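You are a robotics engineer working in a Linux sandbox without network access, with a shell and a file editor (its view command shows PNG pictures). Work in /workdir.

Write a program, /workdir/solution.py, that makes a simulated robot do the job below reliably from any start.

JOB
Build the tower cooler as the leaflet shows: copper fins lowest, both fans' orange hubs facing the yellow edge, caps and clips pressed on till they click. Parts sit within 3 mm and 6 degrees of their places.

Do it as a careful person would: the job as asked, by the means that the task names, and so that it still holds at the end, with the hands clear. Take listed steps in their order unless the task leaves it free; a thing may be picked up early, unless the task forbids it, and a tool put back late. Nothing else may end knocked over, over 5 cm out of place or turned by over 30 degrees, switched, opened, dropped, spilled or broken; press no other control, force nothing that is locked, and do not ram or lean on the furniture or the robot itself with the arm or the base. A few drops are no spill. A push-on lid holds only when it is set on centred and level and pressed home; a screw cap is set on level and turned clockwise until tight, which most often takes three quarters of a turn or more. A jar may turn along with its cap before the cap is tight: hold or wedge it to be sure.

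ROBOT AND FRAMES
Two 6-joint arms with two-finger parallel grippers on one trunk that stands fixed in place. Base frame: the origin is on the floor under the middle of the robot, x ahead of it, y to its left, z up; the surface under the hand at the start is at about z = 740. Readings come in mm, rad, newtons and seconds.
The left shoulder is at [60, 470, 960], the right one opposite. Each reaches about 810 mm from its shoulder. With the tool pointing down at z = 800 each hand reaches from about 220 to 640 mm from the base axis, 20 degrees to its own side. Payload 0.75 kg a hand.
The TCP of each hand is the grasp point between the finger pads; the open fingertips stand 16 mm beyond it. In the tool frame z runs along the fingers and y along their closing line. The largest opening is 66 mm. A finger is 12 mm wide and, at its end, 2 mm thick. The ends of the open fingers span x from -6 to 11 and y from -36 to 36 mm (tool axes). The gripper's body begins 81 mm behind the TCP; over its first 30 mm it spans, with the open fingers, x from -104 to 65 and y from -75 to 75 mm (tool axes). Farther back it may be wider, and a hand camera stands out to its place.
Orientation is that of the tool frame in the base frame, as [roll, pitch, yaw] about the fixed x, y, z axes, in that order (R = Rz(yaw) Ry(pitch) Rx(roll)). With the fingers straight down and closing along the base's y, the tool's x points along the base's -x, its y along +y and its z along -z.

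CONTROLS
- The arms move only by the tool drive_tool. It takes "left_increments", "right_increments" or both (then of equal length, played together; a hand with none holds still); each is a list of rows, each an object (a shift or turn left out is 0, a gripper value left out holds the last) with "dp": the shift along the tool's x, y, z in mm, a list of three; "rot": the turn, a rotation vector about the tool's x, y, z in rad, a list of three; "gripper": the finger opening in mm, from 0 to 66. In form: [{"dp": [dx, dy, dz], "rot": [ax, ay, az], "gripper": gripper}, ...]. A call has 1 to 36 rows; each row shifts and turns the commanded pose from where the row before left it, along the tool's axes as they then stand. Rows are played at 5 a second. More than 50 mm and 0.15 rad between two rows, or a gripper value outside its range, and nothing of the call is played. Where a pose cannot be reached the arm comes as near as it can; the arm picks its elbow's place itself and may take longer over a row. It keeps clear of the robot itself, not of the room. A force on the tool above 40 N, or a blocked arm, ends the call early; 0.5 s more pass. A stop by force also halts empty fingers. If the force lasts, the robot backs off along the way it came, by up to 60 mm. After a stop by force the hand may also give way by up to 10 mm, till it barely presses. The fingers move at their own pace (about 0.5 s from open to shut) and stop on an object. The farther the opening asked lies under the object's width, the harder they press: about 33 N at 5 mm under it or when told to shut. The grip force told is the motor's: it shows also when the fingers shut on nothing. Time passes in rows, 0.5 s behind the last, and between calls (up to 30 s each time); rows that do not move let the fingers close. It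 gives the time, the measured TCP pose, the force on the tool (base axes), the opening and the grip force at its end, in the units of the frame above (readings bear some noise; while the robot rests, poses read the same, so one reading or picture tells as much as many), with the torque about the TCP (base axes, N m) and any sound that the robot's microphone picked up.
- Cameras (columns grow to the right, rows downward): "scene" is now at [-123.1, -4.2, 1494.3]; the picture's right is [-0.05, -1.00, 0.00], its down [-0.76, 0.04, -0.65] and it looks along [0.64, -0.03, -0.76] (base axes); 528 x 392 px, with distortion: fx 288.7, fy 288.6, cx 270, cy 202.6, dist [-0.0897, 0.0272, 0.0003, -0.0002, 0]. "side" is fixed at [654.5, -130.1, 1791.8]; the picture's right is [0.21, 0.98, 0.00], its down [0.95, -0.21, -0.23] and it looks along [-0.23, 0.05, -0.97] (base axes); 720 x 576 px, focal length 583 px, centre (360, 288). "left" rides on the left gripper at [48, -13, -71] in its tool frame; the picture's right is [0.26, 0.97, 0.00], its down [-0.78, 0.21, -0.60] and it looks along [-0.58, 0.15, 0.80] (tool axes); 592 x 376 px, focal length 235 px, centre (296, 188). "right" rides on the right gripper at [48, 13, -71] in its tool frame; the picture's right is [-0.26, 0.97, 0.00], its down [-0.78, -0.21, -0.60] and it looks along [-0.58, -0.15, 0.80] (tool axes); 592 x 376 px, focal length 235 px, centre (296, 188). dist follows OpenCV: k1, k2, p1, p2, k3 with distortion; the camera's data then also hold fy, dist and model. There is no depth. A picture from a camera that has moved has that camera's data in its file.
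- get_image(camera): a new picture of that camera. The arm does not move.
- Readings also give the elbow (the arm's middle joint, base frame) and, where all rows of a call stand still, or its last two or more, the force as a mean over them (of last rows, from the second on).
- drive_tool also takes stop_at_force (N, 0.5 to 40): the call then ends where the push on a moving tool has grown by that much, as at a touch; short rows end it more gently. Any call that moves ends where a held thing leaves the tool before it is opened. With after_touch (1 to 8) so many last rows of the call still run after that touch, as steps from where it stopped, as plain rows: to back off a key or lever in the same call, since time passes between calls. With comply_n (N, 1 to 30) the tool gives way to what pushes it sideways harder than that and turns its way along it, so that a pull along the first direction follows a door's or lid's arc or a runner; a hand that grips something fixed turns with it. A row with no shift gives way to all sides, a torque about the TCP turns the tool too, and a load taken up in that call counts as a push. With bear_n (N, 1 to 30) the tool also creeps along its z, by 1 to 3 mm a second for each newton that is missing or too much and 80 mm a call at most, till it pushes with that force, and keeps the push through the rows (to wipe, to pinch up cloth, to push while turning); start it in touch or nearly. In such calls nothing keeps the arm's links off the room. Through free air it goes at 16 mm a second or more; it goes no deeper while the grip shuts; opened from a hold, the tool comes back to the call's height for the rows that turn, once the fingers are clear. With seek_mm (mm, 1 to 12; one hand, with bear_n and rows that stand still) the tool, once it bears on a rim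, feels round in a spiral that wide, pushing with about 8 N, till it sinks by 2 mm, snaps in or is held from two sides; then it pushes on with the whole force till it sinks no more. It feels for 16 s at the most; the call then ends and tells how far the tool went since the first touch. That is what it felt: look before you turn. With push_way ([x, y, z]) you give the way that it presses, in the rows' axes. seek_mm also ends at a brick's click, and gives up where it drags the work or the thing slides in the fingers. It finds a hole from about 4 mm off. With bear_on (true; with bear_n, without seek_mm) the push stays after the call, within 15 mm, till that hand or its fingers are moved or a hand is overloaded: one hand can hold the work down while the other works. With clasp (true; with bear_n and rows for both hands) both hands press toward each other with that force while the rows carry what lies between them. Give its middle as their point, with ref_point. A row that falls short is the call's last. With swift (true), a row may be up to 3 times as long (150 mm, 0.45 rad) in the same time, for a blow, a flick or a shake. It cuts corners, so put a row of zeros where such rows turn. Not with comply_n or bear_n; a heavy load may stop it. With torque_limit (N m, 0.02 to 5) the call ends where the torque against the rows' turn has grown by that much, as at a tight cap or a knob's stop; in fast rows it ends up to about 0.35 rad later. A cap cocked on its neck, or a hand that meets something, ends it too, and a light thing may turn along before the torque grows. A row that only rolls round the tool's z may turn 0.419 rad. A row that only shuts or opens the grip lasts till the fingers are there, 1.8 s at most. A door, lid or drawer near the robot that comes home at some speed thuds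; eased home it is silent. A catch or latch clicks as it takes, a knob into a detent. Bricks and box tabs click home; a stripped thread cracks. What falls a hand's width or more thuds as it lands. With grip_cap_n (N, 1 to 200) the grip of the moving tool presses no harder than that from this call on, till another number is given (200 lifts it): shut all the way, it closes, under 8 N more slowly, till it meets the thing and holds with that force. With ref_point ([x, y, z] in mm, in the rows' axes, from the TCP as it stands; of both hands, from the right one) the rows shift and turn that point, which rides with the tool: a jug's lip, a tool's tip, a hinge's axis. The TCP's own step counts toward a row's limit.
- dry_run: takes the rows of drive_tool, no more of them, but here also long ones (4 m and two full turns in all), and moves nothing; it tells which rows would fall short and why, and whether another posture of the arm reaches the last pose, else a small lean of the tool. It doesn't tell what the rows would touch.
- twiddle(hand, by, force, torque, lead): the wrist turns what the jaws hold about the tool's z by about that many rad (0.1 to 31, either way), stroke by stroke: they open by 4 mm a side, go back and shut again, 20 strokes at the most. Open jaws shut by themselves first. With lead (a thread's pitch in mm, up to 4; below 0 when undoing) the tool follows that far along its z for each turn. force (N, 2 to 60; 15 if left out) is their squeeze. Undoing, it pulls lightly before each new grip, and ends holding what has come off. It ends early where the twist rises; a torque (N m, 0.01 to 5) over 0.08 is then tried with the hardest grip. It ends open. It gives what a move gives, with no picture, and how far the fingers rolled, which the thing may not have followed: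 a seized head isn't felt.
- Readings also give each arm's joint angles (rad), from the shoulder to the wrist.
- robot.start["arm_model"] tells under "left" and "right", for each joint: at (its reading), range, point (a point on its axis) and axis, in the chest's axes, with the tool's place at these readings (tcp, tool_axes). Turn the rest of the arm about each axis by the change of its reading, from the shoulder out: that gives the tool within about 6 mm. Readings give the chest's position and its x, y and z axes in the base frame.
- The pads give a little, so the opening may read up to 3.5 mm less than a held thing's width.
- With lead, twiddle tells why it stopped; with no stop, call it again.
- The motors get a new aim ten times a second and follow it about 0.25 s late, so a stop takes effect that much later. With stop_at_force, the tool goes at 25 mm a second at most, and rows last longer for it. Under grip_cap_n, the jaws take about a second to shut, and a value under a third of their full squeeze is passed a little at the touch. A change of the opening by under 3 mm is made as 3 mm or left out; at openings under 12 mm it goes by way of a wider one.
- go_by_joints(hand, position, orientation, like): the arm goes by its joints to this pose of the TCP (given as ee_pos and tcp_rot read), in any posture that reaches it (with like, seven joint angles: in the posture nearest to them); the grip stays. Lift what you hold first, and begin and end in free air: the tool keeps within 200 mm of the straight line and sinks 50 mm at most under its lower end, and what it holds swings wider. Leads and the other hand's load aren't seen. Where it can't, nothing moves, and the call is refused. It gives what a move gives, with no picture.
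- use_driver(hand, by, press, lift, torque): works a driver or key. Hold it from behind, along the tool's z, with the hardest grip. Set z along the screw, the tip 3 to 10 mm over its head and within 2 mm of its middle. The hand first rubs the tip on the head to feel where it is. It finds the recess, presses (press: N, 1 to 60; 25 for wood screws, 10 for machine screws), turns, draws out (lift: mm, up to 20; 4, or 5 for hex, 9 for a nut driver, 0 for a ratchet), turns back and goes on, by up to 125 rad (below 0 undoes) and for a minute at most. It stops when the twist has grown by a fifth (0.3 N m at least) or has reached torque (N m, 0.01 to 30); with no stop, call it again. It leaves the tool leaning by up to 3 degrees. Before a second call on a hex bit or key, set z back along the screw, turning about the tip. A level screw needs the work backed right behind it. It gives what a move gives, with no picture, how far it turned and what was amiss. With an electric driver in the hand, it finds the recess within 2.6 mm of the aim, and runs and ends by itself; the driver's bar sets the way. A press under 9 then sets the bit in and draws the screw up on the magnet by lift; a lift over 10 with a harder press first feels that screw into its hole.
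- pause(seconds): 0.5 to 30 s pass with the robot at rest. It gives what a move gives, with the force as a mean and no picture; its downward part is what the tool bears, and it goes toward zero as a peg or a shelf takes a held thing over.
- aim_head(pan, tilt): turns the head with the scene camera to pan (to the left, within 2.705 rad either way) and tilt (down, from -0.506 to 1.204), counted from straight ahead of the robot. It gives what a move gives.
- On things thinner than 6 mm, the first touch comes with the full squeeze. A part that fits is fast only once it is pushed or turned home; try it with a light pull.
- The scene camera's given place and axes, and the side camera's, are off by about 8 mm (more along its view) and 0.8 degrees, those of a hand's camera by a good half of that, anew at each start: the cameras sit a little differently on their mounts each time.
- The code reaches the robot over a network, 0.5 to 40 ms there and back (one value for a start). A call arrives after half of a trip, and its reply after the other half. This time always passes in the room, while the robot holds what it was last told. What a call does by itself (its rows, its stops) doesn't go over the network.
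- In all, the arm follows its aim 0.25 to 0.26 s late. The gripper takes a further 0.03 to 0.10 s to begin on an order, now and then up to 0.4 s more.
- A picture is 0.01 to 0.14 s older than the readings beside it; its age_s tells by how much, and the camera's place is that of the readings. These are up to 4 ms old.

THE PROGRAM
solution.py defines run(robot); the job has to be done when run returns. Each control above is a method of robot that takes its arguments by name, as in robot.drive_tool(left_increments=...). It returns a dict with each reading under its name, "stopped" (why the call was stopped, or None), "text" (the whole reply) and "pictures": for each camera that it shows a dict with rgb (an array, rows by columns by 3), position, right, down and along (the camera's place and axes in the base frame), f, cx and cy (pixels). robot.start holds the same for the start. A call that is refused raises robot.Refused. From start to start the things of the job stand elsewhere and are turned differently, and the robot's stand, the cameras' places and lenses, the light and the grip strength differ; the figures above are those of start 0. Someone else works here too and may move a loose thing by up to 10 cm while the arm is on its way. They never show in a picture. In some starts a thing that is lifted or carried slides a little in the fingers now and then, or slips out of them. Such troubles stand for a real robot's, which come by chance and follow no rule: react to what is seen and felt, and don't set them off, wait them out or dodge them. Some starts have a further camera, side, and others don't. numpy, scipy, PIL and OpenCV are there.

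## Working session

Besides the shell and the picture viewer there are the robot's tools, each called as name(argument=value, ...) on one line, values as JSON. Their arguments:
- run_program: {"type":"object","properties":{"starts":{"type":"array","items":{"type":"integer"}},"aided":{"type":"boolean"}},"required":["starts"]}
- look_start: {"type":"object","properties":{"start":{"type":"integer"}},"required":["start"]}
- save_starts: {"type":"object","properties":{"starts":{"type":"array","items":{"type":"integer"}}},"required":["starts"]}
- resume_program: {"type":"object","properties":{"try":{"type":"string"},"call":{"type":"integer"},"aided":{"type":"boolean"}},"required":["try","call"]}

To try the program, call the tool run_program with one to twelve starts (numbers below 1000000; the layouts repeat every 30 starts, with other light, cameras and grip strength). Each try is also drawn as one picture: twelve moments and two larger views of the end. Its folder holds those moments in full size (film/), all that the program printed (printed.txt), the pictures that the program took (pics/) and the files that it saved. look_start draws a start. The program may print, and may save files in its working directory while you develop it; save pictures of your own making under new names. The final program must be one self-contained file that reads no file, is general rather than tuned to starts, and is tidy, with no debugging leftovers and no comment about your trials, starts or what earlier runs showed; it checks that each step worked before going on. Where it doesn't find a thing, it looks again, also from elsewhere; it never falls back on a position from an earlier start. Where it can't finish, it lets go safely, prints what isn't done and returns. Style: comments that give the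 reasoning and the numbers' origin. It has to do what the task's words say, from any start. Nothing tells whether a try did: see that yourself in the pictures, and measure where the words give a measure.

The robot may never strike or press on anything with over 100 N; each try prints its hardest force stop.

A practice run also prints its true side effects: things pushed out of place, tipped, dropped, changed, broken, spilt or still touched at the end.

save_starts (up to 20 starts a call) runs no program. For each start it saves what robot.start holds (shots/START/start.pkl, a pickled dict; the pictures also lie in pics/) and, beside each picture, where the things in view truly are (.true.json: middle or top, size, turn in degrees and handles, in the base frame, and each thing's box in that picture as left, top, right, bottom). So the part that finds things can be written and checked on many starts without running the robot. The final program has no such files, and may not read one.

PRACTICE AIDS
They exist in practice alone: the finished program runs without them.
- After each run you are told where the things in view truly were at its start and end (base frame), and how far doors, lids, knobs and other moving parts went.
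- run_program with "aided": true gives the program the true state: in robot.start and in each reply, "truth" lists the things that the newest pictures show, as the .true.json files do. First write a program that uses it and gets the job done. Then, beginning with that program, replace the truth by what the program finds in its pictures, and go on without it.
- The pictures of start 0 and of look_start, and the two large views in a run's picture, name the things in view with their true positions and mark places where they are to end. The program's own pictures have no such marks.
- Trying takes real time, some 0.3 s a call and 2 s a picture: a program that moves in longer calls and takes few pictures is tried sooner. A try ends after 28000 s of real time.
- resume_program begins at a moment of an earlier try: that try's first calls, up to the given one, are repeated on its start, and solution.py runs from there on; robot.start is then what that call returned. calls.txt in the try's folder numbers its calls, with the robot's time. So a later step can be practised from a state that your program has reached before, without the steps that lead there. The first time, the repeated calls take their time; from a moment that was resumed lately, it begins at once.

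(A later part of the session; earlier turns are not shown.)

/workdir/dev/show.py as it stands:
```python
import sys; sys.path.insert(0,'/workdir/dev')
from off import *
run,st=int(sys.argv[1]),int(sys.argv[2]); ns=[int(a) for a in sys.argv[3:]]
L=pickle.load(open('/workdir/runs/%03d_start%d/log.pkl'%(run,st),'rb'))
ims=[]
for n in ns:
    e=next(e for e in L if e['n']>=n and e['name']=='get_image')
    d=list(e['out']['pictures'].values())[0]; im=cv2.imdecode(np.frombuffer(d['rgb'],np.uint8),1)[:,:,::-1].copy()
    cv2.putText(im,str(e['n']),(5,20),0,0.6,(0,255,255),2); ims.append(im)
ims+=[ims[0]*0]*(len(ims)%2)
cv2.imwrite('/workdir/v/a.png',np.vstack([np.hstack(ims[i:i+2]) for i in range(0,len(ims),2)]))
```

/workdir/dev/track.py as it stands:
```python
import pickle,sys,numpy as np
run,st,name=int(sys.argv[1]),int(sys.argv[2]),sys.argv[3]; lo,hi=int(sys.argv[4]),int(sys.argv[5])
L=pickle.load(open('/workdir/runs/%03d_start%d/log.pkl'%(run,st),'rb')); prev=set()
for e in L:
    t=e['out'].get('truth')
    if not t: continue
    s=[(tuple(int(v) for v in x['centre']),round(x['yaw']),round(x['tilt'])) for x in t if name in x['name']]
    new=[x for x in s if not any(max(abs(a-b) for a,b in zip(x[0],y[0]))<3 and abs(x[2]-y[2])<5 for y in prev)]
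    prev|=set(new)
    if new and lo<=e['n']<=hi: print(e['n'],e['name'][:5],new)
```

run_program(starts=[55,3,25,1,27,22], aided=true)

```text
start 55: the program ran to its end; ended at 235 s after 151 calls; force stops 0; side effects: none; picture: runs/054_start55/film.png
truly, at the start (base frame, mm): cooler core middle [572.0, 127.0, 796.0], turned -36.0 degrees; fan cradle middle [356.0, -35.0, 751.0], turned 173.0 degrees; copper fin pack middle [451.0, 306.0, 759.0], turned -107.0 degrees; copper fin pack middle [554.0, 388.0, 759.0], turned -107.0 degrees; aluminium fin pack middle [410.0, 431.0, 759.0], turned -107.0 degrees; aluminium fin pack middle [523.0, 285.0, 759.0], turned -107.0 degrees; aluminium fin pack middle [380.0, 328.0, 759.0], turned -107.0 degrees; aluminium fin pack middle [482.0, 410.0, 759.0], turned -107.0 degrees; top cover middle [492.0, -39.0, 744.0], turned -121.0 degrees; cooler fan middle [450.0, 74.0, 780.0], turned -76.0 degrees; cooler fan middle [713.0, -169.0, 780.0], turned 16.0 degrees; pipe cap middle [409.0, -167.0, 754.0], turned 73.0 degrees; pipe cap middle [324.0, 171.0, 746.0], turned -95.0 degrees; pipe cap middle [276.0, -164.0, 746.0], turned 133.0 degrees; pipe cap middle [348.0, 72.0, 746.0], turned -177.0 degrees; fan clip middle [425.0, -288.0, 746.0], turned 83.0 degrees
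truly, at the end (base frame, mm): cooler core middle [478.0, 147.0, 796.0], turned -34.0 degrees; fan cradle middle [478.0, 147.0, 779.0], turned 146.0 degrees; copper fin pack middle [451.0, 306.0, 759.0], turned -107.0 degrees; copper fin pack middle [554.0, 388.0, 759.0], turned -107.0 degrees; aluminium fin pack middle [410.0, 431.0, 759.0], turned -107.0 degrees; aluminium fin pack middle [523.0, 285.0, 759.0], turned -107.0 degrees; aluminium fin pack middle [380.0, 328.0, 759.0], turned -107.0 degrees; aluminium fin pack middle [482.0, 410.0, 759.0], turned -107.0 degrees; top cover middle [492.0, -39.0, 744.0], turned -121.0 degrees; cooler fan middle [290.0, -124.0, 780.0], turned -60.0 degrees; cooler fan middle [713.0, -169.0, 780.0], turned 16.0 degrees; pipe cap middle [409.0, -167.0, 754.0], turned 73.0 degrees; pipe cap middle [324.0, 171.0, 746.0], turned -95.0 degrees; pipe cap middle [276.0, -164.0, 746.0], turned 133.0 degrees; pipe cap middle [348.0, 72.0, 746.0], turned -177.0 degrees; fan clip middle [425.0, -288.0, 746.0], turned 83.0 degrees
151 built 1 cpu 38

start 3: the program ran to its end; ended at 382 s after 239 calls; force stops 0; side effects: none; picture: runs/054_start3/film.png
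truly, at the start (base frame, mm): cooler core middle [586.0, 35.0, 796.0], turned 95.0 degrees; fan cradle middle [440.0, -36.0, 751.0], turned 67.0 degrees; copper fin pack middle [464.0, 210.0, 759.0], turned -81.0 degrees; copper fin pack middle [522.0, 328.0, 759.0], turned -81.0 degrees; aluminium fin pack middle [374.0, 305.0, 759.0], turned -81.0 degrees; aluminium fin pack middle [538.0, 221.0, 759.0], turned -81.0 degrees; aluminium fin pack middle [390.0, 198.0, 759.0], turned -81.0 degrees; aluminium fin pack middle [448.0, 316.0, 759.0], turned -81.0 degrees; top cover middle [577.0, -125.0, 744.0], turned -114.0 degrees; cooler fan middle [347.0, -157.0, 780.0], turned -87.0 degrees; cooler fan middle [570.0, -364.0, 780.0], turned -15.0 degrees; pipe cap middle [514.0, -148.0, 746.0], turned -174.0 degrees; pipe cap middle [640.0, -230.0, 746.0], turned 138.0 degrees; pipe cap middle [564.0, -120.0, 754.0], turned 49.0 degrees; pipe cap middle [643.0, -275.0, 746.0], turned 112.0 degrees; fan clip middle [559.0, -263.0, 746.0], turned -12.0 degrees
truly, at the end (base frame, mm): cooler core middle [361.0, -23.0, 796.0], turned 117.0 degrees; fan cradle middle [361.0, -24.0, 779.0], turned 117.0 degrees; copper fin pack middle [464.0, 210.0, 759.0], turned -81.0 degrees; copper fin pack middle [522.0, 328.0, 759.0], turned -81.0 degrees; aluminium fin pack middle [374.0, 305.0, 759.0], turned -81.0 degrees; aluminium fin pack middle [538.0, 221.0, 759.0], turned -81.0 degrees; aluminium fin pack middle [390.0, 198.0, 759.0], turned -81.0 degrees; aluminium fin pack middle [448.0, 316.0, 759.0], turned -81.0 degrees; top cover middle [577.0, -125.0, 744.0], turned -114.0 degrees; cooler fan middle [337.0, -274.0, 780.0], turned -81.0 degrees; cooler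 fan middle [570.0, -364.0, 780.0], turned -15.0 degrees; pipe cap middle [514.0, -148.0, 746.0], turned -174.0 degrees; pipe cap middle [640.0, -230.0, 746.0], turned 138.0 degrees; pipe cap middle [564.0, -120.0, 754.0], turned 49.0 degrees; pipe cap middle [643.0, -275.0, 746.0], turned 112.0 degrees; fan clip middle [559.0, -263.0, 746.0], turned -12.0 degrees
239 built 1 cpu 49

start 25: the program ran to its end; ended at 207 s after 136 calls; force stops 0; side effects: none; picture: runs/054_start25/film.png
truly, at the start (base frame, mm): cooler core middle [572.0, 127.0, 796.0], turned -36.0 degrees; fan cradle middle [356.0, -35.0, 751.0], turned 172.0 degrees; copper fin pack middle [451.0, 306.0, 759.0], turned -107.0 degrees; copper fin pack middle [554.0, 388.0, 759.0], turned -107.0 degrees; aluminium fin pack middle [411.0, 431.0, 759.0], turned -107.0 degrees; aluminium fin pack middle [523.0, 284.0, 759.0], turned -107.0 degrees; aluminium fin pack middle [380.0, 328.0, 759.0], turned -107.0 degrees; aluminium fin pack middle [482.0, 409.0, 759.0], turned -107.0 degrees; top cover middle [492.0, -40.0, 744.0], turned -121.0 degrees; cooler fan middle [450.0, 74.0, 780.0], turned -76.0 degrees; cooler fan middle [713.0, -169.0, 780.0], turned 16.0 degrees; pipe cap middle [409.0, -167.0, 754.0], turned 73.0 degrees; pipe cap middle [324.0, 171.0, 746.0], turned -95.0 degrees; pipe cap middle [276.0, -164.0, 746.0], turned 133.0 degrees; pipe cap middle [348.0, 72.0, 746.0], turned -177.0 degrees; fan clip middle [425.0, -288.0, 746.0], turned 82.0 degrees
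truly, at the end (base frame, mm): cooler core middle [477.0, 145.0, 796.0], turned -35.0 degrees; fan cradle middle [477.0, 145.0, 779.0], turned 145.0 degrees; copper fin pack middle [451.0, 306.0, 759.0], turned -107.0 degrees; copper fin pack middle [554.0, 388.0, 759.0], turned -107.0 degrees; aluminium fin pack middle [411.0, 431.0, 759.0], turned -107.0 degrees; aluminium fin pack middle [523.0, 284.0, 759.0], turned -107.0 degrees; aluminium fin pack middle [380.0, 328.0, 759.0], turned -107.0 degrees; aluminium fin pack middle [482.0, 409.0, 759.0], turned -107.0 degrees; top cover middle [492.0, -40.0, 744.0], turned -121.0 degrees; cooler fan middle [295.0, -124.0, 780.0], turned -60.0 degrees; cooler fan middle [713.0, -169.0, 780.0], turned 16.0 degrees; pipe cap middle [409.0, -167.0, 754.0], turned 73.0 degrees; pipe cap middle [324.0, 171.0, 746.0], turned -95.0 degrees; pipe cap middle [348.0, 72.0, 746.0], turned -177.0 degrees; fan clip middle [425.0, -288.0, 746.0], turned 82.0 degrees; fan clip middle [507.0, -55.0, 754.0], turned 77.0 degrees
136 built 1 cpu 31

start 1: the program ran to its end; ended at 871 s after 416 calls; force stops 0; side effects: none; picture: runs/054_start1/film.png
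truly, at the start (base frame, mm): cooler core middle [597.0, -41.0, 796.0], turned 175.0 degrees; fan cradle middle [335.0, -31.0, 751.0], turned 8.0 degrees; copper fin pack middle [442.0, 138.0, 759.0], turned -76.0 degrees; copper fin pack middle [489.0, 261.0, 759.0], turned -76.0 degrees; aluminium fin pack middle [343.0, 225.0, 759.0], turned -76.0 degrees; aluminium fin pack middle [515.0, 156.0, 759.0], turned -76.0 degrees; aluminium fin pack middle [369.0, 120.0, 759.0], turned -76.0 degrees; aluminium fin pack middle [416.0, 243.0, 759.0], turned -76.0 degrees; top cover middle [463.0, 16.0, 744.0], turned 15.0 degrees; cooler fan middle [469.0, -147.0, 780.0], turned -164.0 degrees; cooler fan middle [338.0, -442.0, 780.0], turned -17.0 degrees; pipe cap middle [590.0, -176.0, 746.0], turned -111.0 degrees; pipe cap middle [558.0, -265.0, 746.0], turned 145.0 degrees; pipe cap middle [497.0, -221.0, 746.0], turned -50.0 degrees; pipe cap middle [660.0, -212.0, 746.0], turned 79.0 degrees; fan clip middle [313.0, -286.0, 754.0], turned 38.0 degrees
truly, at the end (base frame, mm): cooler core middle [359.0, -1.0, 796.0], turned -166.0 degrees; fan cradle middle [362.0, -51.0, 790.0], turned 14.0 degrees; copper fin pack middle [442.0, 138.0, 759.0], turned -76.0 degrees; copper fin pack middle [489.0, 261.0, 759.0], turned -76.0 degrees; aluminium fin pack middle [343.0, 225.0, 759.0], turned -76.0 degrees; aluminium fin pack middle [515.0, 156.0, 759.0], turned -76.0 degrees; aluminium fin pack middle [369.0, 120.0, 759.0], turned -76.0 degrees; aluminium fin pack middle [416.0, 243.0, 759.0], turned -76.0 degrees; top cover middle [511.0, -331.0, 744.0], turned 20.0 degrees; cooler fan middle [462.0, -240.0, 780.0], turned -60.0 degrees; cooler fan middle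 [338.0, -442.0, 780.0], turned -17.0 degrees; pipe cap middle [590.0, -176.0, 746.0], turned -111.0 degrees; pipe cap middle [558.0, -265.0, 746.0], turned 145.0 degrees; pipe cap middle [497.0, -221.0, 746.0], turned -50.0 degrees; pipe cap middle [660.0, -212.0, 746.0], turned 79.0 degrees; fan clip middle [313.0, -286.0, 754.0], turned 38.0 degrees
410 FAIL a cradle has been dropped and cannot be found
416 built 0 cpu 301

start 27: the program ran to its end; ended at 357 s after 223 calls; force stops 0; side effects: none; picture: runs/054_start27/film.png
truly, at the start (base frame, mm): cooler core middle [546.0, 22.0, 796.0], turned -179.0 degrees; fan cradle middle [453.0, -144.0, 751.0], turned -92.0 degrees; copper fin pack middle [393.0, 164.0, 759.0], turned -97.0 degrees; copper fin pack middle [481.0, 261.0, 759.0], turned -97.0 degrees; aluminium fin pack middle [332.0, 281.0, 759.0], turned -97.0 degrees; aluminium fin pack middle [467.0, 154.0, 759.0], turned -97.0 degrees; aluminium fin pack middle [318.0, 174.0, 759.0], turned -97.0 degrees; aluminium fin pack middle [407.0, 271.0, 759.0], turned -97.0 degrees; top cover middle [389.0, -5.0, 744.0], turned -129.0 degrees; cooler fan middle [578.0, -168.0, 780.0], turned -45.0 degrees; cooler fan middle [587.0, -362.0, 780.0], turned -31.0 degrees; pipe cap middle [290.0, -203.0, 746.0], turned -142.0 degrees; pipe cap middle [375.0, -332.0, 746.0], turned -95.0 degrees; pipe cap middle [651.0, -217.0, 746.0], turned 131.0 degrees; pipe cap middle [598.0, -280.0, 746.0], turned -111.0 degrees; fan clip middle [429.0, -278.0, 754.0], turned 87.0 degrees
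truly, at the end (base frame, mm): cooler core middle [361.0, -4.0, 796.0], turned 177.0 degrees; fan cradle middle [361.0, -4.0, 779.0], turned 177.0 degrees; copper fin pack middle [393.0, 164.0, 759.0], turned -97.0 degrees; copper fin pack middle [481.0, 261.0, 759.0], turned -97.0 degrees; aluminium fin pack middle [332.0, 281.0, 759.0], turned -97.0 degrees; aluminium fin pack middle [467.0, 154.0, 759.0], turned -97.0 degrees; aluminium fin pack middle [318.0, 174.0, 759.0], turned -97.0 degrees; aluminium fin pack middle [407.0, 271.0, 759.0], turned -97.0 degrees; top cover middle [339.0, -228.0, 744.0], turned -120.0 degrees; cooler fan middle [578.0, -168.0, 780.0], turned -45.0 degrees; cooler fan middle [587.0, -362.0, 780.0], turned -31.0 degrees; pipe cap middle [290.0, -203.0, 746.0], turned -142.0 degrees; pipe cap middle [375.0, -332.0, 746.0], turned -95.0 degrees; pipe cap middle [651.0, -217.0, 746.0], turned 131.0 degrees; pipe cap middle [598.0, -280.0, 746.0], turned -111.0 degrees; fan clip middle [429.0, -278.0, 754.0], turned 87.0 degrees
128 Once more, as the core is not where it was.
223 built 1 cpu 45

start 22: the program ran to its end; ended at 364 s after 218 calls; force stops 0; side effects: none; picture: runs/054_start22/film.png
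truly, at the start (base frame, mm): cooler core middle [537.0, 32.0, 796.0], turned -90.0 degrees; fan cradle middle [476.0, -117.0, 751.0], turned 151.0 degrees; copper fin pack middle [523.0, 202.0, 759.0], turned -95.0 degrees; copper fin pack middle [608.0, 302.0, 759.0], turned -95.0 degrees; aluminium fin pack middle [458.0, 316.0, 759.0], turned -95.0 degrees; aluminium fin pack middle [597.0, 195.0, 759.0], turned -95.0 degrees; aluminium fin pack middle [448.0, 209.0, 759.0], turned -95.0 degrees; aluminium fin pack middle [533.0, 309.0, 759.0], turned -95.0 degrees; top cover middle [602.0, -87.0, 744.0], turned -178.0 degrees; cooler fan middle [430.0, 82.0, 780.0], turned -63.0 degrees; cooler fan middle [634.0, -198.0, 780.0], turned 123.0 degrees; pipe cap middle [462.0, -252.0, 754.0], turned -61.0 degrees; pipe cap middle [446.0, -16.0, 746.0], turned -176.0 degrees; pipe cap middle [370.0, -110.0, 746.0], turned -36.0 degrees; pipe cap middle [593.0, -83.0, 754.0], turned -153.0 degrees; fan clip middle [687.0, -340.0, 746.0], turned -39.0 degrees
truly, at the end (base frame, mm): cooler core middle [341.0, 9.0, 796.0], turned -103.0 degrees; fan cradle middle [341.0, 9.0, 779.0], turned -103.0 degrees; copper fin pack middle [523.0, 202.0, 759.0], turned -95.0 degrees; copper fin pack middle [608.0, 302.0, 759.0], turned -95.0 degrees; aluminium fin pack middle [458.0, 316.0, 759.0], turned -95.0 degrees; aluminium fin pack middle [597.0, 195.0, 759.0], turned -95.0 degrees; aluminium fin pack middle [448.0, 209.0, 759.0], turned -95.0 degrees; aluminium fin pack middle [533.0, 309.0, 759.0], turned -95.0 degrees; top cover middle [602.0, -87.0, 744.0], turned -178.0 degrees; cooler fan middle [324.0, -139.0, 780.0], turned -60.0 degrees; cooler fan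 middle [634.0, -198.0, 780.0], turned 123.0 degrees; pipe cap middle [462.0, -252.0, 754.0], turned -61.0 degrees; pipe cap middle [416.0, -178.0, 746.0], turned 177.0 degrees; pipe cap middle [370.0, -110.0, 746.0], turned -36.0 degrees; pipe cap middle [593.0, -83.0, 754.0], turned -153.0 degrees; fan clip middle [687.0, -340.0, 746.0], turned -39.0 degrees
218 built 1 cpu 42
```

```bash
cd /workdir && grep -h "route\|hauled\|no grip" runs/054_start{55,3}/debug.txt | cut -c1-160; grep -n "pick cradle" -A45 runs/054_start1/debug.txt | cut -c1-190 | tail -48; python dev/track.py 54 1 cradle 150 420 | tail -8; sed -n 110,267p src/h_bench.py | cut -c1-200
```

```text
  58 route 1139 -> 247 [('l', array([477., 149.]))]
  88    hauled 50 [-48.  12.   0.] lift 11 width 39.7
  91 route 551 -> 217 [('l', array([481., 151.]))]
 103    hauled 50 [-47.  11.   0.] lift 11 width 39.7
 106 route 242 -> 213 [('l', array([480., 152.]))]
 118    hauled 10 [-8.  2.  0.] lift 11 width 39.7
 121 route 200 -> 190 []
  55 route 2400 -> 127 [('l', array([453.,  83.])), ('r', array([336.,   7.]))]
  86    hauled 50 [-47.  22.   0.] lift 8 width 39.8
  89 route 2400 -> 98 [('l', array([454.,  85.])), ('r', array([328.,   3.]))]
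 101    hauled 50 [-44.  24.   0.] lift 8 width 39.8
 104 route 694 -> 100 [('r', array([351., -11.])), ('l', array([325.,   5.]))]
 116    hauled 50 [-65. -11.  -0.] lift 12 width 0.0
 119 route 579 -> 113 [('r', array([350.,  -6.]))]
 130    hauled 50 [-60.  -9.   0.] lift 13 width 0.0
 133 route 531 -> 140 [('r', array([352.,  -0.]))]
 144    hauled 50 [-62. -15.  -0.] lift 12 width 0.0
 147 route 318 -> 143 [('r', array([406.,  19.])), ('r', array([346., -16.]))]
 177    hauled 20 [ -6. -20.   0.] lift 8 width 5.4
 191    hauled 50 [-18. -39.  -0.] lift 12 width 5.4
 194 route 189 -> 95 [('r', array([361., -18.]))]
 206    hauled 27 [-23. -15.   0.] lift 8 width 39.8
 209 route 79 -> 69 []
65- 158    measure core 0.86 590 [-3.18  1.59  2.    0.07  0.13 -0.08] [1.   0.57 0.75]
66- 160    measure core 0.84 404 [ 0.29 -1.62 -0.22 -0.03  0.08 -0.07] [0.67 0.5  0.42]
67- 164    pick core left pitch 40 skew 0 miss [-0.94  0.61 -0.43] width 5.5 6 32.6
68- 168    hauled 50 [-38.  32.   0.] lift 8 width 5.5
69- 171    measure core 0.86 345 [-1.77 -0.21  0.17  0.02 -0.12  8.42] [0.5 0.5 0.5]
70- 171 route 294 -> 69 [('l', array([360.,  -4.]))]
71- 173    measure core 0.86 565 [-0.46  0.61 -0.62 -0.03 -0.02  0.16] [1.   0.5  0.75]
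72- 175    measure core 0.84 401 [ 0.25 -1.25  0.17 -0.08 -0.01 -0.05] [0.58 0.5  0.33]
73- 179    pick core left pitch 40 skew 0 miss [-0.91 -0.91 -0.18] width 5.5 6 32.9
74- 183    hauled 50 [-40.  31.   0.] lift 8 width 5.5
--
90: 225    pick cradle right pitch 0 skew 0 miss [-0.61  0.08  0.24] width 42.9 44.1 32.8
91- 227    load cradle 0.75 198 [-0.01 -0.01  0.81  0.27  0.1  -0.03]
92- 227    vantage 1.04 [  25.   -125.      0.15]
93- 227    vantage 1.29 [ -25.   -100.     -0.15]
94- 227    vantage 2.48 [ 100.18 -125.01  -29.4 ]
95- 229    load cradle 0.73 198 [ 0.01 -0.   -0.01 -0.07  0.07 -0.04]
96- 229    measure core 0.86 316 [-0.6   0.32 -0.15  0.1   0.28  0.09] [0.5  0.57 0.42]
97- 233    measure core 0.83 411 [ 0.07  0.16 -0.24  0.14 -0.11 -0.19] [1.   0.79 0.33]
98- 233    over_seat cradle 0.41 140 0 [ 0.92 -0.4   4.51  0.36  1.   -0.03]
99- 236    measure core 0.83 486 [-1.44 -1.18  0.44 -0.38 -0.12 -0.07] [0.83 0.71 0.58]
100- 236    over_seat cradle 0.52 165 6 [-0.61  1.21 31.27 -0.49 -1.07  0.47]
101- 238    measure core 0.75 353 [-0.78  1.09 -0.55  0.23  0.02  0.05] [1.   0.86 0.58]
102- 238    over_seat cradle 0.54 150 3 [-0.08 -1.57 16.49 -0.97 -1.7   0.94]
103- 240    measure core 0.82 470 [ 0.49 -1.22  0.53 -0.03 -0.05 -0.16] [1.   0.71 0.83]
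104- 240    over_seat cradle 0.54 129 5 [-0.95 -0.41 25.32 -1.19  0.53  0.14]
105- 247    examine cradle [334.71 -32.97 786.76] 91 [[(0.73, False), (0.8, True)], [], [(0.79, False)]] 0.0
106- 253    examine cradle [344.85 -23.18 800.15] 87 [[(0.83, False), (0.85, False), (0.85, False)], [], [(0.88, True)]] 0.0
107- 257    examine cradle [368.19 -25.01 775.43] 90 [[(0.87, True), (0.81, False)], [(0.76, False)], []] 0.0
108- 261    examine cradle [342.33 -16.49 835.75] 109 [[(0.74, False), (0.74, False)], [(0.75, False)], [(0.79, True)]] 0.0
109- 267    examine cradle [349.73 -31.29 817.72] 103 [[(0.73, False), (0.76, True)], [(0.79, True)], []] 0.0
110- 271    examine cradle [349.73 -31.29 817.72] 103 [[(0.73, False), (0.76, True)], [(0.79, True)], [], [], []] 0.0
111- 295    examine cradle [388.7  -73.6  852.05] 72 [[(0.76, True)], [], []] 0.0
112- 306    examine cradle [389.89 140.96 771.52] 95 [[(0.78, True)], [], []] 0.0
113- 311    examine cradle [346.36 -48.33 779.27] 56 [[(0.85, True), (0.75, False)], [], []] 0.0
114- 320    examine cradle [787.2  126.17 747.25] 125 [[(0.75, False), (0.78, False)], [], [(0.79, True)]] 0.0
115- 353    examine cradle [ 760.64 -188.59  762.09] 150 [[(0.96, True), (0.96, False)], [(0.93, True)], []] 0.0
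116- 359    examine cradle [669.52 -86.34 772.11] 37 [[(0.77, False), (0.83, True), (0.82, False)], [], []] 0.0
117- 363    examine cradle [748.22 -31.94 768.99] 160 [[(0.8, False), (0.8, True)], [], []] 0.0
118- 367    examine cradle [ 772.09 -220.65  748.92] 159 [[(0.76, True), (0.75, False)], [], []] 0.0
119- 373    examine cradle [755.66 -29.99 763.68] 136 [[(0.87, False), (0.87, True)], [], []] 0.0
120- 379    examine cradle [709.08 -56.08 770.25] 124 [[(0.75, False), (0.74, False), (0.78, True)], [], []] 0.0
121- 385    examine cradle [ 739.41 -228.85  797.34] 92 [[(0.75, True), (0.74, False)], [], []] 0.0
122- 389    examine cradle [ 760.7  -188.61  754.54] 162 [[(0.76, False), (0.74, False)], [(0.83, True)], [(0.81, False)]] 0.0
123- 404    examine cradle [682.48  35.08 769.99] 49 [[(0.81, True), (0.81, False)], [], []] 0.0
124- 408    examine cradle [394.55 126.09 796.27] 91 [[(0.74, False), (0.73, True), (0.73, False)], [], []] 0.0
125- 410 FAIL a cradle has been dropped and cannot be found
126- 416 built 0 cpu 301
226 drive [((332, -191, 776), 60, 0)]
228 drive [((362, -131, 879), 13, 0)]
230 drive [((362, -51, 790), 14, 62)]

    def nearest_arm(self, place):
        return min(self.arms, key=lambda arm: (arm.load is not None, norm(place - arm.shoulder)))

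    def closer_views(self, part, k):
        """Two views from either side of a part; the larger k, the more from the side."""
        place = middle(part)
        arm = self.nearest_arm(place)
        if part.kind == "fan" and k and not part.awkward:       # its faces show best at the wide picture's ends
            outward = np.arctan2(*(place - arm.shoulder)[1::-1])
            return [(arm, place + side * (60 + 30 * k) * part.pose[:3, 1], 250, outward + wrap(heading(part.pose) - outward, np.pi)) for side in (-1, 1)]
        return [(arm, place + side * 50 * part.pose[:3, level_axis(part.pose)], 260, side * (0.4 + 0.5 * k)) for side in (-1, 1)]

    def wide_views(self, views):
        return [(arm, (x, y, TABLE), 370, yaw) for arm in self.arms[::-1] for x, y, yaw in views[arm.side]]

    # ---- finding everything
    def survey(self):
        """Look over the whole bench, and again closely at whatever stays doubtful."""
        pictures, sightings = [], []

        def take(views):
            for picture in filter(None, (self.view(*view) for view in views)):
                pictures.append(copy.copy(picture))     # without the large maps that are made next
                sightings.extend(Sighting(picture, kind, fit) for kind, fit in parts_in(picture))
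            return believed(reconciled(self.arms, sightings))

        for views in VIEWS:
            parts = take(self.wide_views(views))
            for k in range(3):
                closer = [view for part in parts if part.doubtful for view in self.closer_views(part, k)]
                parts = take(closer) if closer else parts
            if len(parts) == sum(COUNTS.values()) and not any(part.doubtful for part in parts):
                break
        while pictures:
            picture = pictures.pop()
            picture.camera = picture.arm.pose_at(picture.q) @ picture.arm.mount
            self.note_mat(picture)
        for part in parts:
            print("   survey", part.kind, part.pose[:3, 3], round(lean(part.pose) / DEG), round(part.evidence, 2), round(part.hub, 2))
            part.settle()
            if part.kind == "cap" and any(p.kind == "cover" and footprint(p.kind, p.pose)[cells(middle(part))] for p in parts):
                part.pose = level(part.pose, TABLE + PLATE)
        # What has not been seen is searched for one by one, beginning in the middle of the bench.
        self.lost = [Stay(kind, shift(450, -100, TABLE)) for kind in COUNTS for _ in range(COUNTS[kind] - sum(p.kind == kind for p in parts))]
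        self.core = next(part for part in parts + self.lost if part.kind == "core")
        self.loose = [part for part in parts if part is not self.core]

    # ---- finding one part again
    def screens_for(self, part):
        """(shape, pose) of what may hide some of a part."""
        return [(self.shape_of(p), p.pose) for p in self.standing(part) if norm(p.pose[:3, 3] - part.pose[:3, 3]) < 160]

    def unaccounted(self, part, pose):
        """Whether what was seen at this pose can be this part: it is not one that is known, or some detail of one."""
        place, (apart, clear) = centre_of(part.kind, pose), (8, 3) if part.kind == "cap" else (14, 0)
        return corners_of(part.kind, pose)[:, 2].min() > TABLE - 20 and all(
            norm(middle(p) - place) > apart if p.kind == part.kind else self.shape_of(p).depth(carry(inv(p.pose), place[None]))[0] < -clear
            for p in self.standing(part))

    def strays(self, picture, part):
        """Sightings of this part's kind, however it lies, that no known part accounts for."""
        kind, others = part.kind, self.standing(part)
        tower = [(self.tower, self.core.pose)] * (part is not self.core)

        def unknown(fit):
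            return self.unaccounted(part, fit.pose)

        if kind == "cap":       # a sighting does not tell its height, so the known caps are blanked out
            for pose in [p.pose for p in others if p.kind == kind] + [self.core.pose @ seat for k, seat in self.built if k == kind]:
                picture.blind |= picture.outline(SHAPES[kind], pose, 2)
            fits = sorted(caps_in(picture, tower), key=lambda fit: norm((fit.pose - part.pose)[:2, 3]))
            return [Sighting(picture, kind, fit) for fit in fits]
        fits = list(filter(unknown, sighted(picture, kind, lies_of(kind)[0])))
        if not any(fit.share > 0.85 for fit in fits):
            # It may lie on the tower; or against or under something, and have no outline on that side.
            on_tower, blanked = BENCH[norm((BENCH - self.core.pose[:3, 3])[:, :2], axis=1) < 75], copy.copy(picture)
            blanked.blind = np.bitwise_or.reduce([picture.blind] + [picture.outline(self.shape_of(p), p.pose, 2) for p in others])
            for view, rise, places in ((picture, 0, BENCH), (picture, 40, on_tower), (picture, 100, on_tower), (blanked, 0, BENCH)):
                for lie in lies_of(kind):
                    fits += filter(unknown, sighted(view, kind, lie._replace(rest=shift(z=rise) @ lie.rest), True, places))
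        return [Sighting(picture, kind, fit, tower) for fit in distinct(fits, lambda pose: centre_of(kind, pose))]

    def sight_again(self, picture, part, stay):
        """The sightings of a lost part near where it was last seen: from some sides a clip or a
        cradle looks much the same whichever way up it is."""
        if part.kind == "cap":
            misses = [(norm(picture.project(s.pose[:3, 3]) - picture.project(stay.pose[:3, 3])), s) for s in self.strays(picture, part)]
            return [s for miss, s in sorted(misses, key=lambda item: item[0])[:1] if miss < 25]

        def fit_from(pose, spread):
            starts = [turned(pose, a * DEG, centre) for a in (-6, 0, 6)]
            fit = picture.find(SHAPES[part.kind], starts, 20, spread, screens, 5)
            return picture.fit(SHAPES[part.kind], fit.pose, spread, screens=screens)

        screens, centre, found = self.screens_for(stay) if part is not self.core else (), centre_of(part.kind, np.eye(4)), []
        for roll in {"clip": (0, 90, 180, 270), "cradle": (0, 180)}.get(part.kind, (0,)):
            fit = fit_from(stay.pose @ shift(*centre) @ turn(y=roll * DEG) @ shift(*-centre), (15, 15, 15, 0.15, 0.15, 0.15))
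            square = grounded(part.kind, fit.pose)
            if square is not None:      # that is how most things come to rest, so it is believed if it fits about as well
                other = fit_from(square, prior_in(inv(square)[:3, :3], (15, 15, 2, 0.008, 0.008, 0.15)))
                fit = other if other.share > fit.share - 0.04 else fit
            if convincing(picture, part.kind, fit) and fit.seen > 50:
                found.append(Sighting(picture, part.kind, fit, screens))
        return found

    def examine(self, part, sightings):
        """Whether further views bear out one of a picture's sightings of a lost part; if so it gets its new pose."""
        views = [sightings]
        stay = consensus(views)
        for k in range(3):
            for picture in filter(None, (self.view(*view) for view in self.closer_views(stay, k))):
                views.append(self.sight_again(picture, part, stay))
                stay = consensus(views)
            print("   examine", part.kind, middle(stay), round(lean(stay.pose) / DEG), [[(round(s.share, 2), s in stay.sightings) for s in v] for v in views], round(stay.hub, 2))
            if len(stay.sightings) <= k + 1:
                return False
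            if not stay.doubtful:
                break
        if stay.doubtful or stay.sunken or not self.unaccounted(part, stay.pose):
            return False
        stay.settle()
        part.pose, part.flat, part.rest = stay.pose, stay.flat, stay.rest
        return True

    def find_again(self, part, everywhere=True):
        """Look for a lost part, first around its last place; whether it was found."""
        last, tried = part.pose[:3, 3] * (1, 1, 0) + TABLE * UP, []
        views = [(self.nearest_arm(last), last, 340, yaw) for yaw in (None, 1.0, -1.0)]
        views += [view for more in VIEWS if everywhere for view in self.wide_views(more)]
        for picture in filter(None, (self.view(*view) for view in views)):
            self.note_mat(picture)
            if part is self.core and self.built:        # its colours are covered up by now
                if self.measure(picture, part, 110, range(-40, 41, 10), least=0.6):
                    return True
                continue
            for sighting in self.strays(picture, part):
                if sum(norm(centre_of(part.kind, sighting.pose) - place) < 25 for place in tried) < 2:
                    tried.append(centre_of(part.kind, sighting.pose))
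                    if self.examine(part, [sighting] + self.sight_again(picture, part, Stay(part.kind, sighting.pose))):
                        self.loose += [part] * (part is not self.core)
                        return True
        return False

    # ---- finding one part exactly
    def measure(self, picture, part, reach, turns=(0,), screens=(), least=0.5):
        """Update a part's pose from a picture, if at least this share of its edges is found."""
        screens = list(screens) + self.screens_for(part)
        if part.kind == "cap":
            fit = cap_near(picture, part.pose, reach)
        else:
            start, spread = part.resting(), (10, 10, 1.5, 0.004, 0.004, 0.1) if part.flat else (10, 10, 2.5, 0.025, 0.025, 0.1)
            fit = picture.find(self.shape_of(part), [turned(start, a * DEG) for a in turns], reach, prior_in(inv(start)[:3, :3], spread), screens)
        print("   measure", part.kind, round(fit.share, 2), round(fit.seen), offset(part.pose, fit.pose) * (1, 1, 1, 57, 57, 57),
              "" if part.kind == "cap" else painted(picture, PAINT[part.kind], fit.pose)[:, 0])
        if fit.share > least:
            part.pose = fit.pose
        return fit.share > least
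```

```bash
cd /workdir && sed -n 36,165p src/f_sight.py | cut -c1-200
```

```text
# For each kind: (colour, whether it must be there or must not, points in the part's frame).
PAINT = {
    "copper": plate_paint("copper"), "aluminium": plate_paint("pale"), "cover": plate_paint("blue"),
    "cradle": [("pale", True, lattice((-38, -10, 10, 38), (-45, -18, 18, 45), 17)), ("pale", False, ring(53, 60, 11))],
    "core": [("copper", True, lattice((-32, 0, 32), (-13, 13), BLOCK_TOP)),
             ("yellow", True, lattice(np.linspace(-54, 54, 7), -51.5, 16)),
             ("dark", True, lattice((-57, 57), (-38, 34, 47), 16))],
    "fan": [("frame", True, np.vstack([lattice((-35, -18, 0, 18, 35), (-8, 8), 78), lattice((-35, 35), (-8, 8), (4, 14, 66))])),
            ("frame", False, np.vstack([ring(46, 18, 82), ring(46, 18, 0)]))],
    "clip": [("red", True, np.vstack([lattice(0, np.linspace(-47, 47, 7), 20), lattice(0, 0, (4, 8, 12))])),
             ("red", False, np.vstack([lattice(0, (-45, -25, 0, 25, 45), 33), lattice(0, (-30, -18, 18, 30), 6)]))]}
# How each kind is found lying: packs lie on pegs in a tray, a clip on its side, where the
# socket props it up by 6 degrees.  Each is (pose, turn after which it looks the same).
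RESTS = {"copper": (shift(z=TABLE + 15), np.pi), "aluminium": (shift(z=TABLE + 15), np.pi),
         "cover": (shift(z=TABLE), np.pi), "cradle": (shift(z=TABLE), np.pi), "core": (shift(z=TABLE), 2 * np.pi),
         "fan": (shift(z=TABLE), np.pi), "clip": (shift(z=TABLE + 10) @ turn(y=96 * DEG), 2 * np.pi)}
# And how else it may lie after a fall.
LEANING = [(turn(x=40 * DEG), 2 * np.pi), (turn(y=40 * DEG), 2 * np.pi)]
TUMBLES = {"fan": [(turn(x=90 * DEG), np.pi / 2), LEANING[0]], "clip": [(np.eye(4), np.pi), (turn(y=np.pi), np.pi)],
           "cradle": [(turn(x=np.pi), np.pi), (turn(x=90 * DEG), 2 * np.pi), (turn(y=90 * DEG), 2 * np.pi), *LEANING],
           **dict.fromkeys(PLATES, [(turn(x=90 * DEG), np.pi), *LEANING])}
Lie = collections.namedtuple("Lie", "rest period paint")
# The least share of edges and agreement of colours at which a sighting is believed.
PROOF = {"core": (0.66, 0.7), "cradle": (0.73, 0.72), "copper": (0.76, 0.8), "aluminium": (0.75, 0.82),
         "cover": (0.75, 0.8), "fan": (0.65, 0.7), "clip": (0.64, 0.82)}
BENCH = lattice(np.arange(170, 800, 4), np.arange(-640, 520, 4), 0)


def painted(picture, patches, pose, slides=np.zeros((1, 3))):
    """For each slide of the pose, how well each patch agrees; what is out of sight counts half."""
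    scores = []
    for colour, wanted, points in patches:
        pixels = picture.project(carry(pose, points) + slides[:, None])
        scores.append(np.where(picture.shows(pixels), picture.at(colours(picture)[colour], pixels) == wanted, 0.5).mean(1))
    return np.array(scores)


def lies_of(kind):
    """The ways in which a part can lie, the usual one first."""
    lies, inside = [Lie(*RESTS[kind], PAINT[kind])], PAINT[kind][0]
    for axes, period in TUMBLES.get(kind, ()):
        x, y, z = np.ptp(corners_of(kind, axes), axis=0) / 2
        rest = shift(*(TABLE + z) * UP - centre_of(kind, axes)) @ axes
        around = np.vstack([ring(x + 6, y + 6, height) for height in (TABLE, TABLE + 2 * z)])
        lies.append(Lie(rest, period, [inside, (inside[0], False, carry(inv(rest), around))]))
    return lies


def proposals(picture, lie, least, places):
    """Poses at these places at which the colours look like a part that lies this way, best first."""
    (colour, _, points), found = lie.paint[0], []
    pixels = picture.project(places + (0, 0, carry(lie.rest, points)[:, 2].max()))
    seeds = places[picture.shows(pixels) & picture.at(cv2.dilate(colours(picture)[colour].astype(np.uint8), np.ones((3, 3))) > 0, pixels)]
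    for yaw in np.arange(0, lie.period - 0.01, 10 * DEG):
        pose = turn(z=yaw) @ lie.rest
        middle = shift(*-carry(pose, points).mean(0)[:2]) @ pose
        slides = seeds[painted(picture, [(colour, True, points[::3])], middle, seeds)[0] > 0.65]
        scores = painted(picture, lie.paint, middle, slides)
        good = (scores[0] > 0.7) & (scores.min(0) > 0.45) & (scores.mean(0) > least)
        found += [(score, slide, middle) for score, slide in zip(scores.mean(0)[good], slides[good])]
    found.sort(key=lambda item: -item[0])
    kept = []
    for score, slide, middle in found:
        if len(kept) < 7 and all(norm(slide - other) > 24 for other, _ in kept):
            kept.append((slide, shift(*slide) @ middle))
    return [pose for _, pose in kept]


def turned(pose, angle, about=(0, 0, 0)):
    """The pose turned about the vertical through one of its points."""
    pivot = carry(pose, about)
    return shift(*pivot) @ turn(z=angle) @ shift(*-pivot) @ pose


def convincing(picture, kind, fit):
    """Whether enough of a part's edges were found.  Seen edge-on, a plate would match any straight edge."""
    return fit.share > PROOF[kind][0] and (kind not in PLATES or abs(unit(carry(inv(fit.pose), picture.eye))[2]) > 0.2)


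def sighted(picture, kind, lie, tumbled=False, places=BENCH):
    """Fits for the parts of a kind that the picture shows well.  What has tumbled may lie higher
    or lower than it should, or lean on something."""
    shape, least_paint, found = SHAPES[kind], PROOF[kind][1], []
    spread, tilts = (8, 15, 8, 0.15, 0.15, 0.15) if kind == "clip" else (15, 15, 8, 0.03, 0.03, 0.15), [(0, 0)]
    if tumbled:
        spread, least_paint = (15, 15, 15, 0.25, 0.25, 0.25), least_paint - 0.08
        tilts += [(0.3, 0), (-0.3, 0), (0, 0.25), (0, -0.25)]
    for pose in proposals(picture, lie, least_paint - 0.04, places):
        pivot = pose @ inv(lie.rest) @ shift(*centre_of(kind, lie.rest))
        starts = [pivot @ turn(*tilt, a * DEG) @ inv(pivot) @ pose for a in (-8, 0, 8) for tilt in tilts]
        fit = picture.find(shape, starts, 7, spread, keep=1 + len(tilts))
        if tumbled:
            fit = picture.fit(shape, fit.pose, spread)
        in_view = fit.seen / picture.edges_of(shape, fit.pose, whole=True)[:, 13].sum()
        if convincing(picture, kind, fit) and in_view > 0.55 and painted(picture, lie.paint, fit.pose).mean() > least_paint:
            found.append(fit)
    return found


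def distinct(fits, place):
    """The fits, best first, less those whose place(pose) is that of a better one."""
    fits = sorted(fits, key=lambda fit: -fit.merit)
    return [fit for k, fit in enumerate(fits) if all(norm(place(fit.pose) - place(better.pose)) > 22 for better in fits[:k])]


def parts_in(picture):
    """(kind, fit) for all that lies as usual."""
    return ([(kind, fit) for kind in PROOF for fit in distinct(sighted(picture, kind, lies_of(kind)[0]), lambda pose: pose[:3, 3])]
            + [("cap", fit) for fit in caps_in(picture)])


def caps_in(picture, grounds=()):
    """Fits for the pale blobs of a cap's size, on the bench or on one of the grounds (shape, pose).
    Each pins down only the line of sight."""
    pale = colours(picture)["pale"].astype(np.uint8)
    count, labels, stats, middles = cv2.connectedComponentsWithStats(pale)
    thickness = cv2.distanceTransform(pale, cv2.DIST_L2, 5)
    found = []
    for i in np.flatnonzero(stats[1:, cv2.CC_STAT_AREA] > 10) + 1:
        x, y, w, h, area = stats[i]
        place = picture.on_plane(middles[i], TABLE + 12)
        for shape, pose in grounds:
            ray = np.linspace(picture.eye, place, 200)
            hits = ray[shape.depth(carry(inv(pose), ray - 10 * UP)) > 0]
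            place = hits[0] if len(hits) else place
        sight = place - picture.eye
        scale = sight @ picture.camera[:3, 2] / picture.focal                 # mm per pixel
        size = area * scale ** 2 * (unit(sight) @ picture.camera[:3, 2])      # a cap shows 113 to 180 square mm
```

```bash
cd /workdir && sed -n 225,248p runs/054_start1/calls.txt | cut -c1-170; python dev/show.py 54 1 229 233 236 238 240 243
```

```text
225 349.1 s drive_tool
226 351.1 s drive_tool
227 351.1 s get_image
228 356.0 s drive_tool
229 356.1 s get_image
230 359.7 s drive_tool
231 361.4 s drive_tool
232 362.2 s drive_tool
233 362.3 s get_image
234 366.9 s drive_tool
235 371.3 s drive_tool
236 371.3 s get_image
237 373.9 s drive_tool
238 374.0 s get_image
239 377.8 s drive_tool
240 377.8 s get_image
241 382.7 s drive_tool
242 386.8 s drive_tool
243 386.9 s get_image
244 402.5 s drive_tool
245 402.5 s get_image
246 405.5 s drive_tool
247 405.6 s get_image
248 407.9 s drive_tool
```

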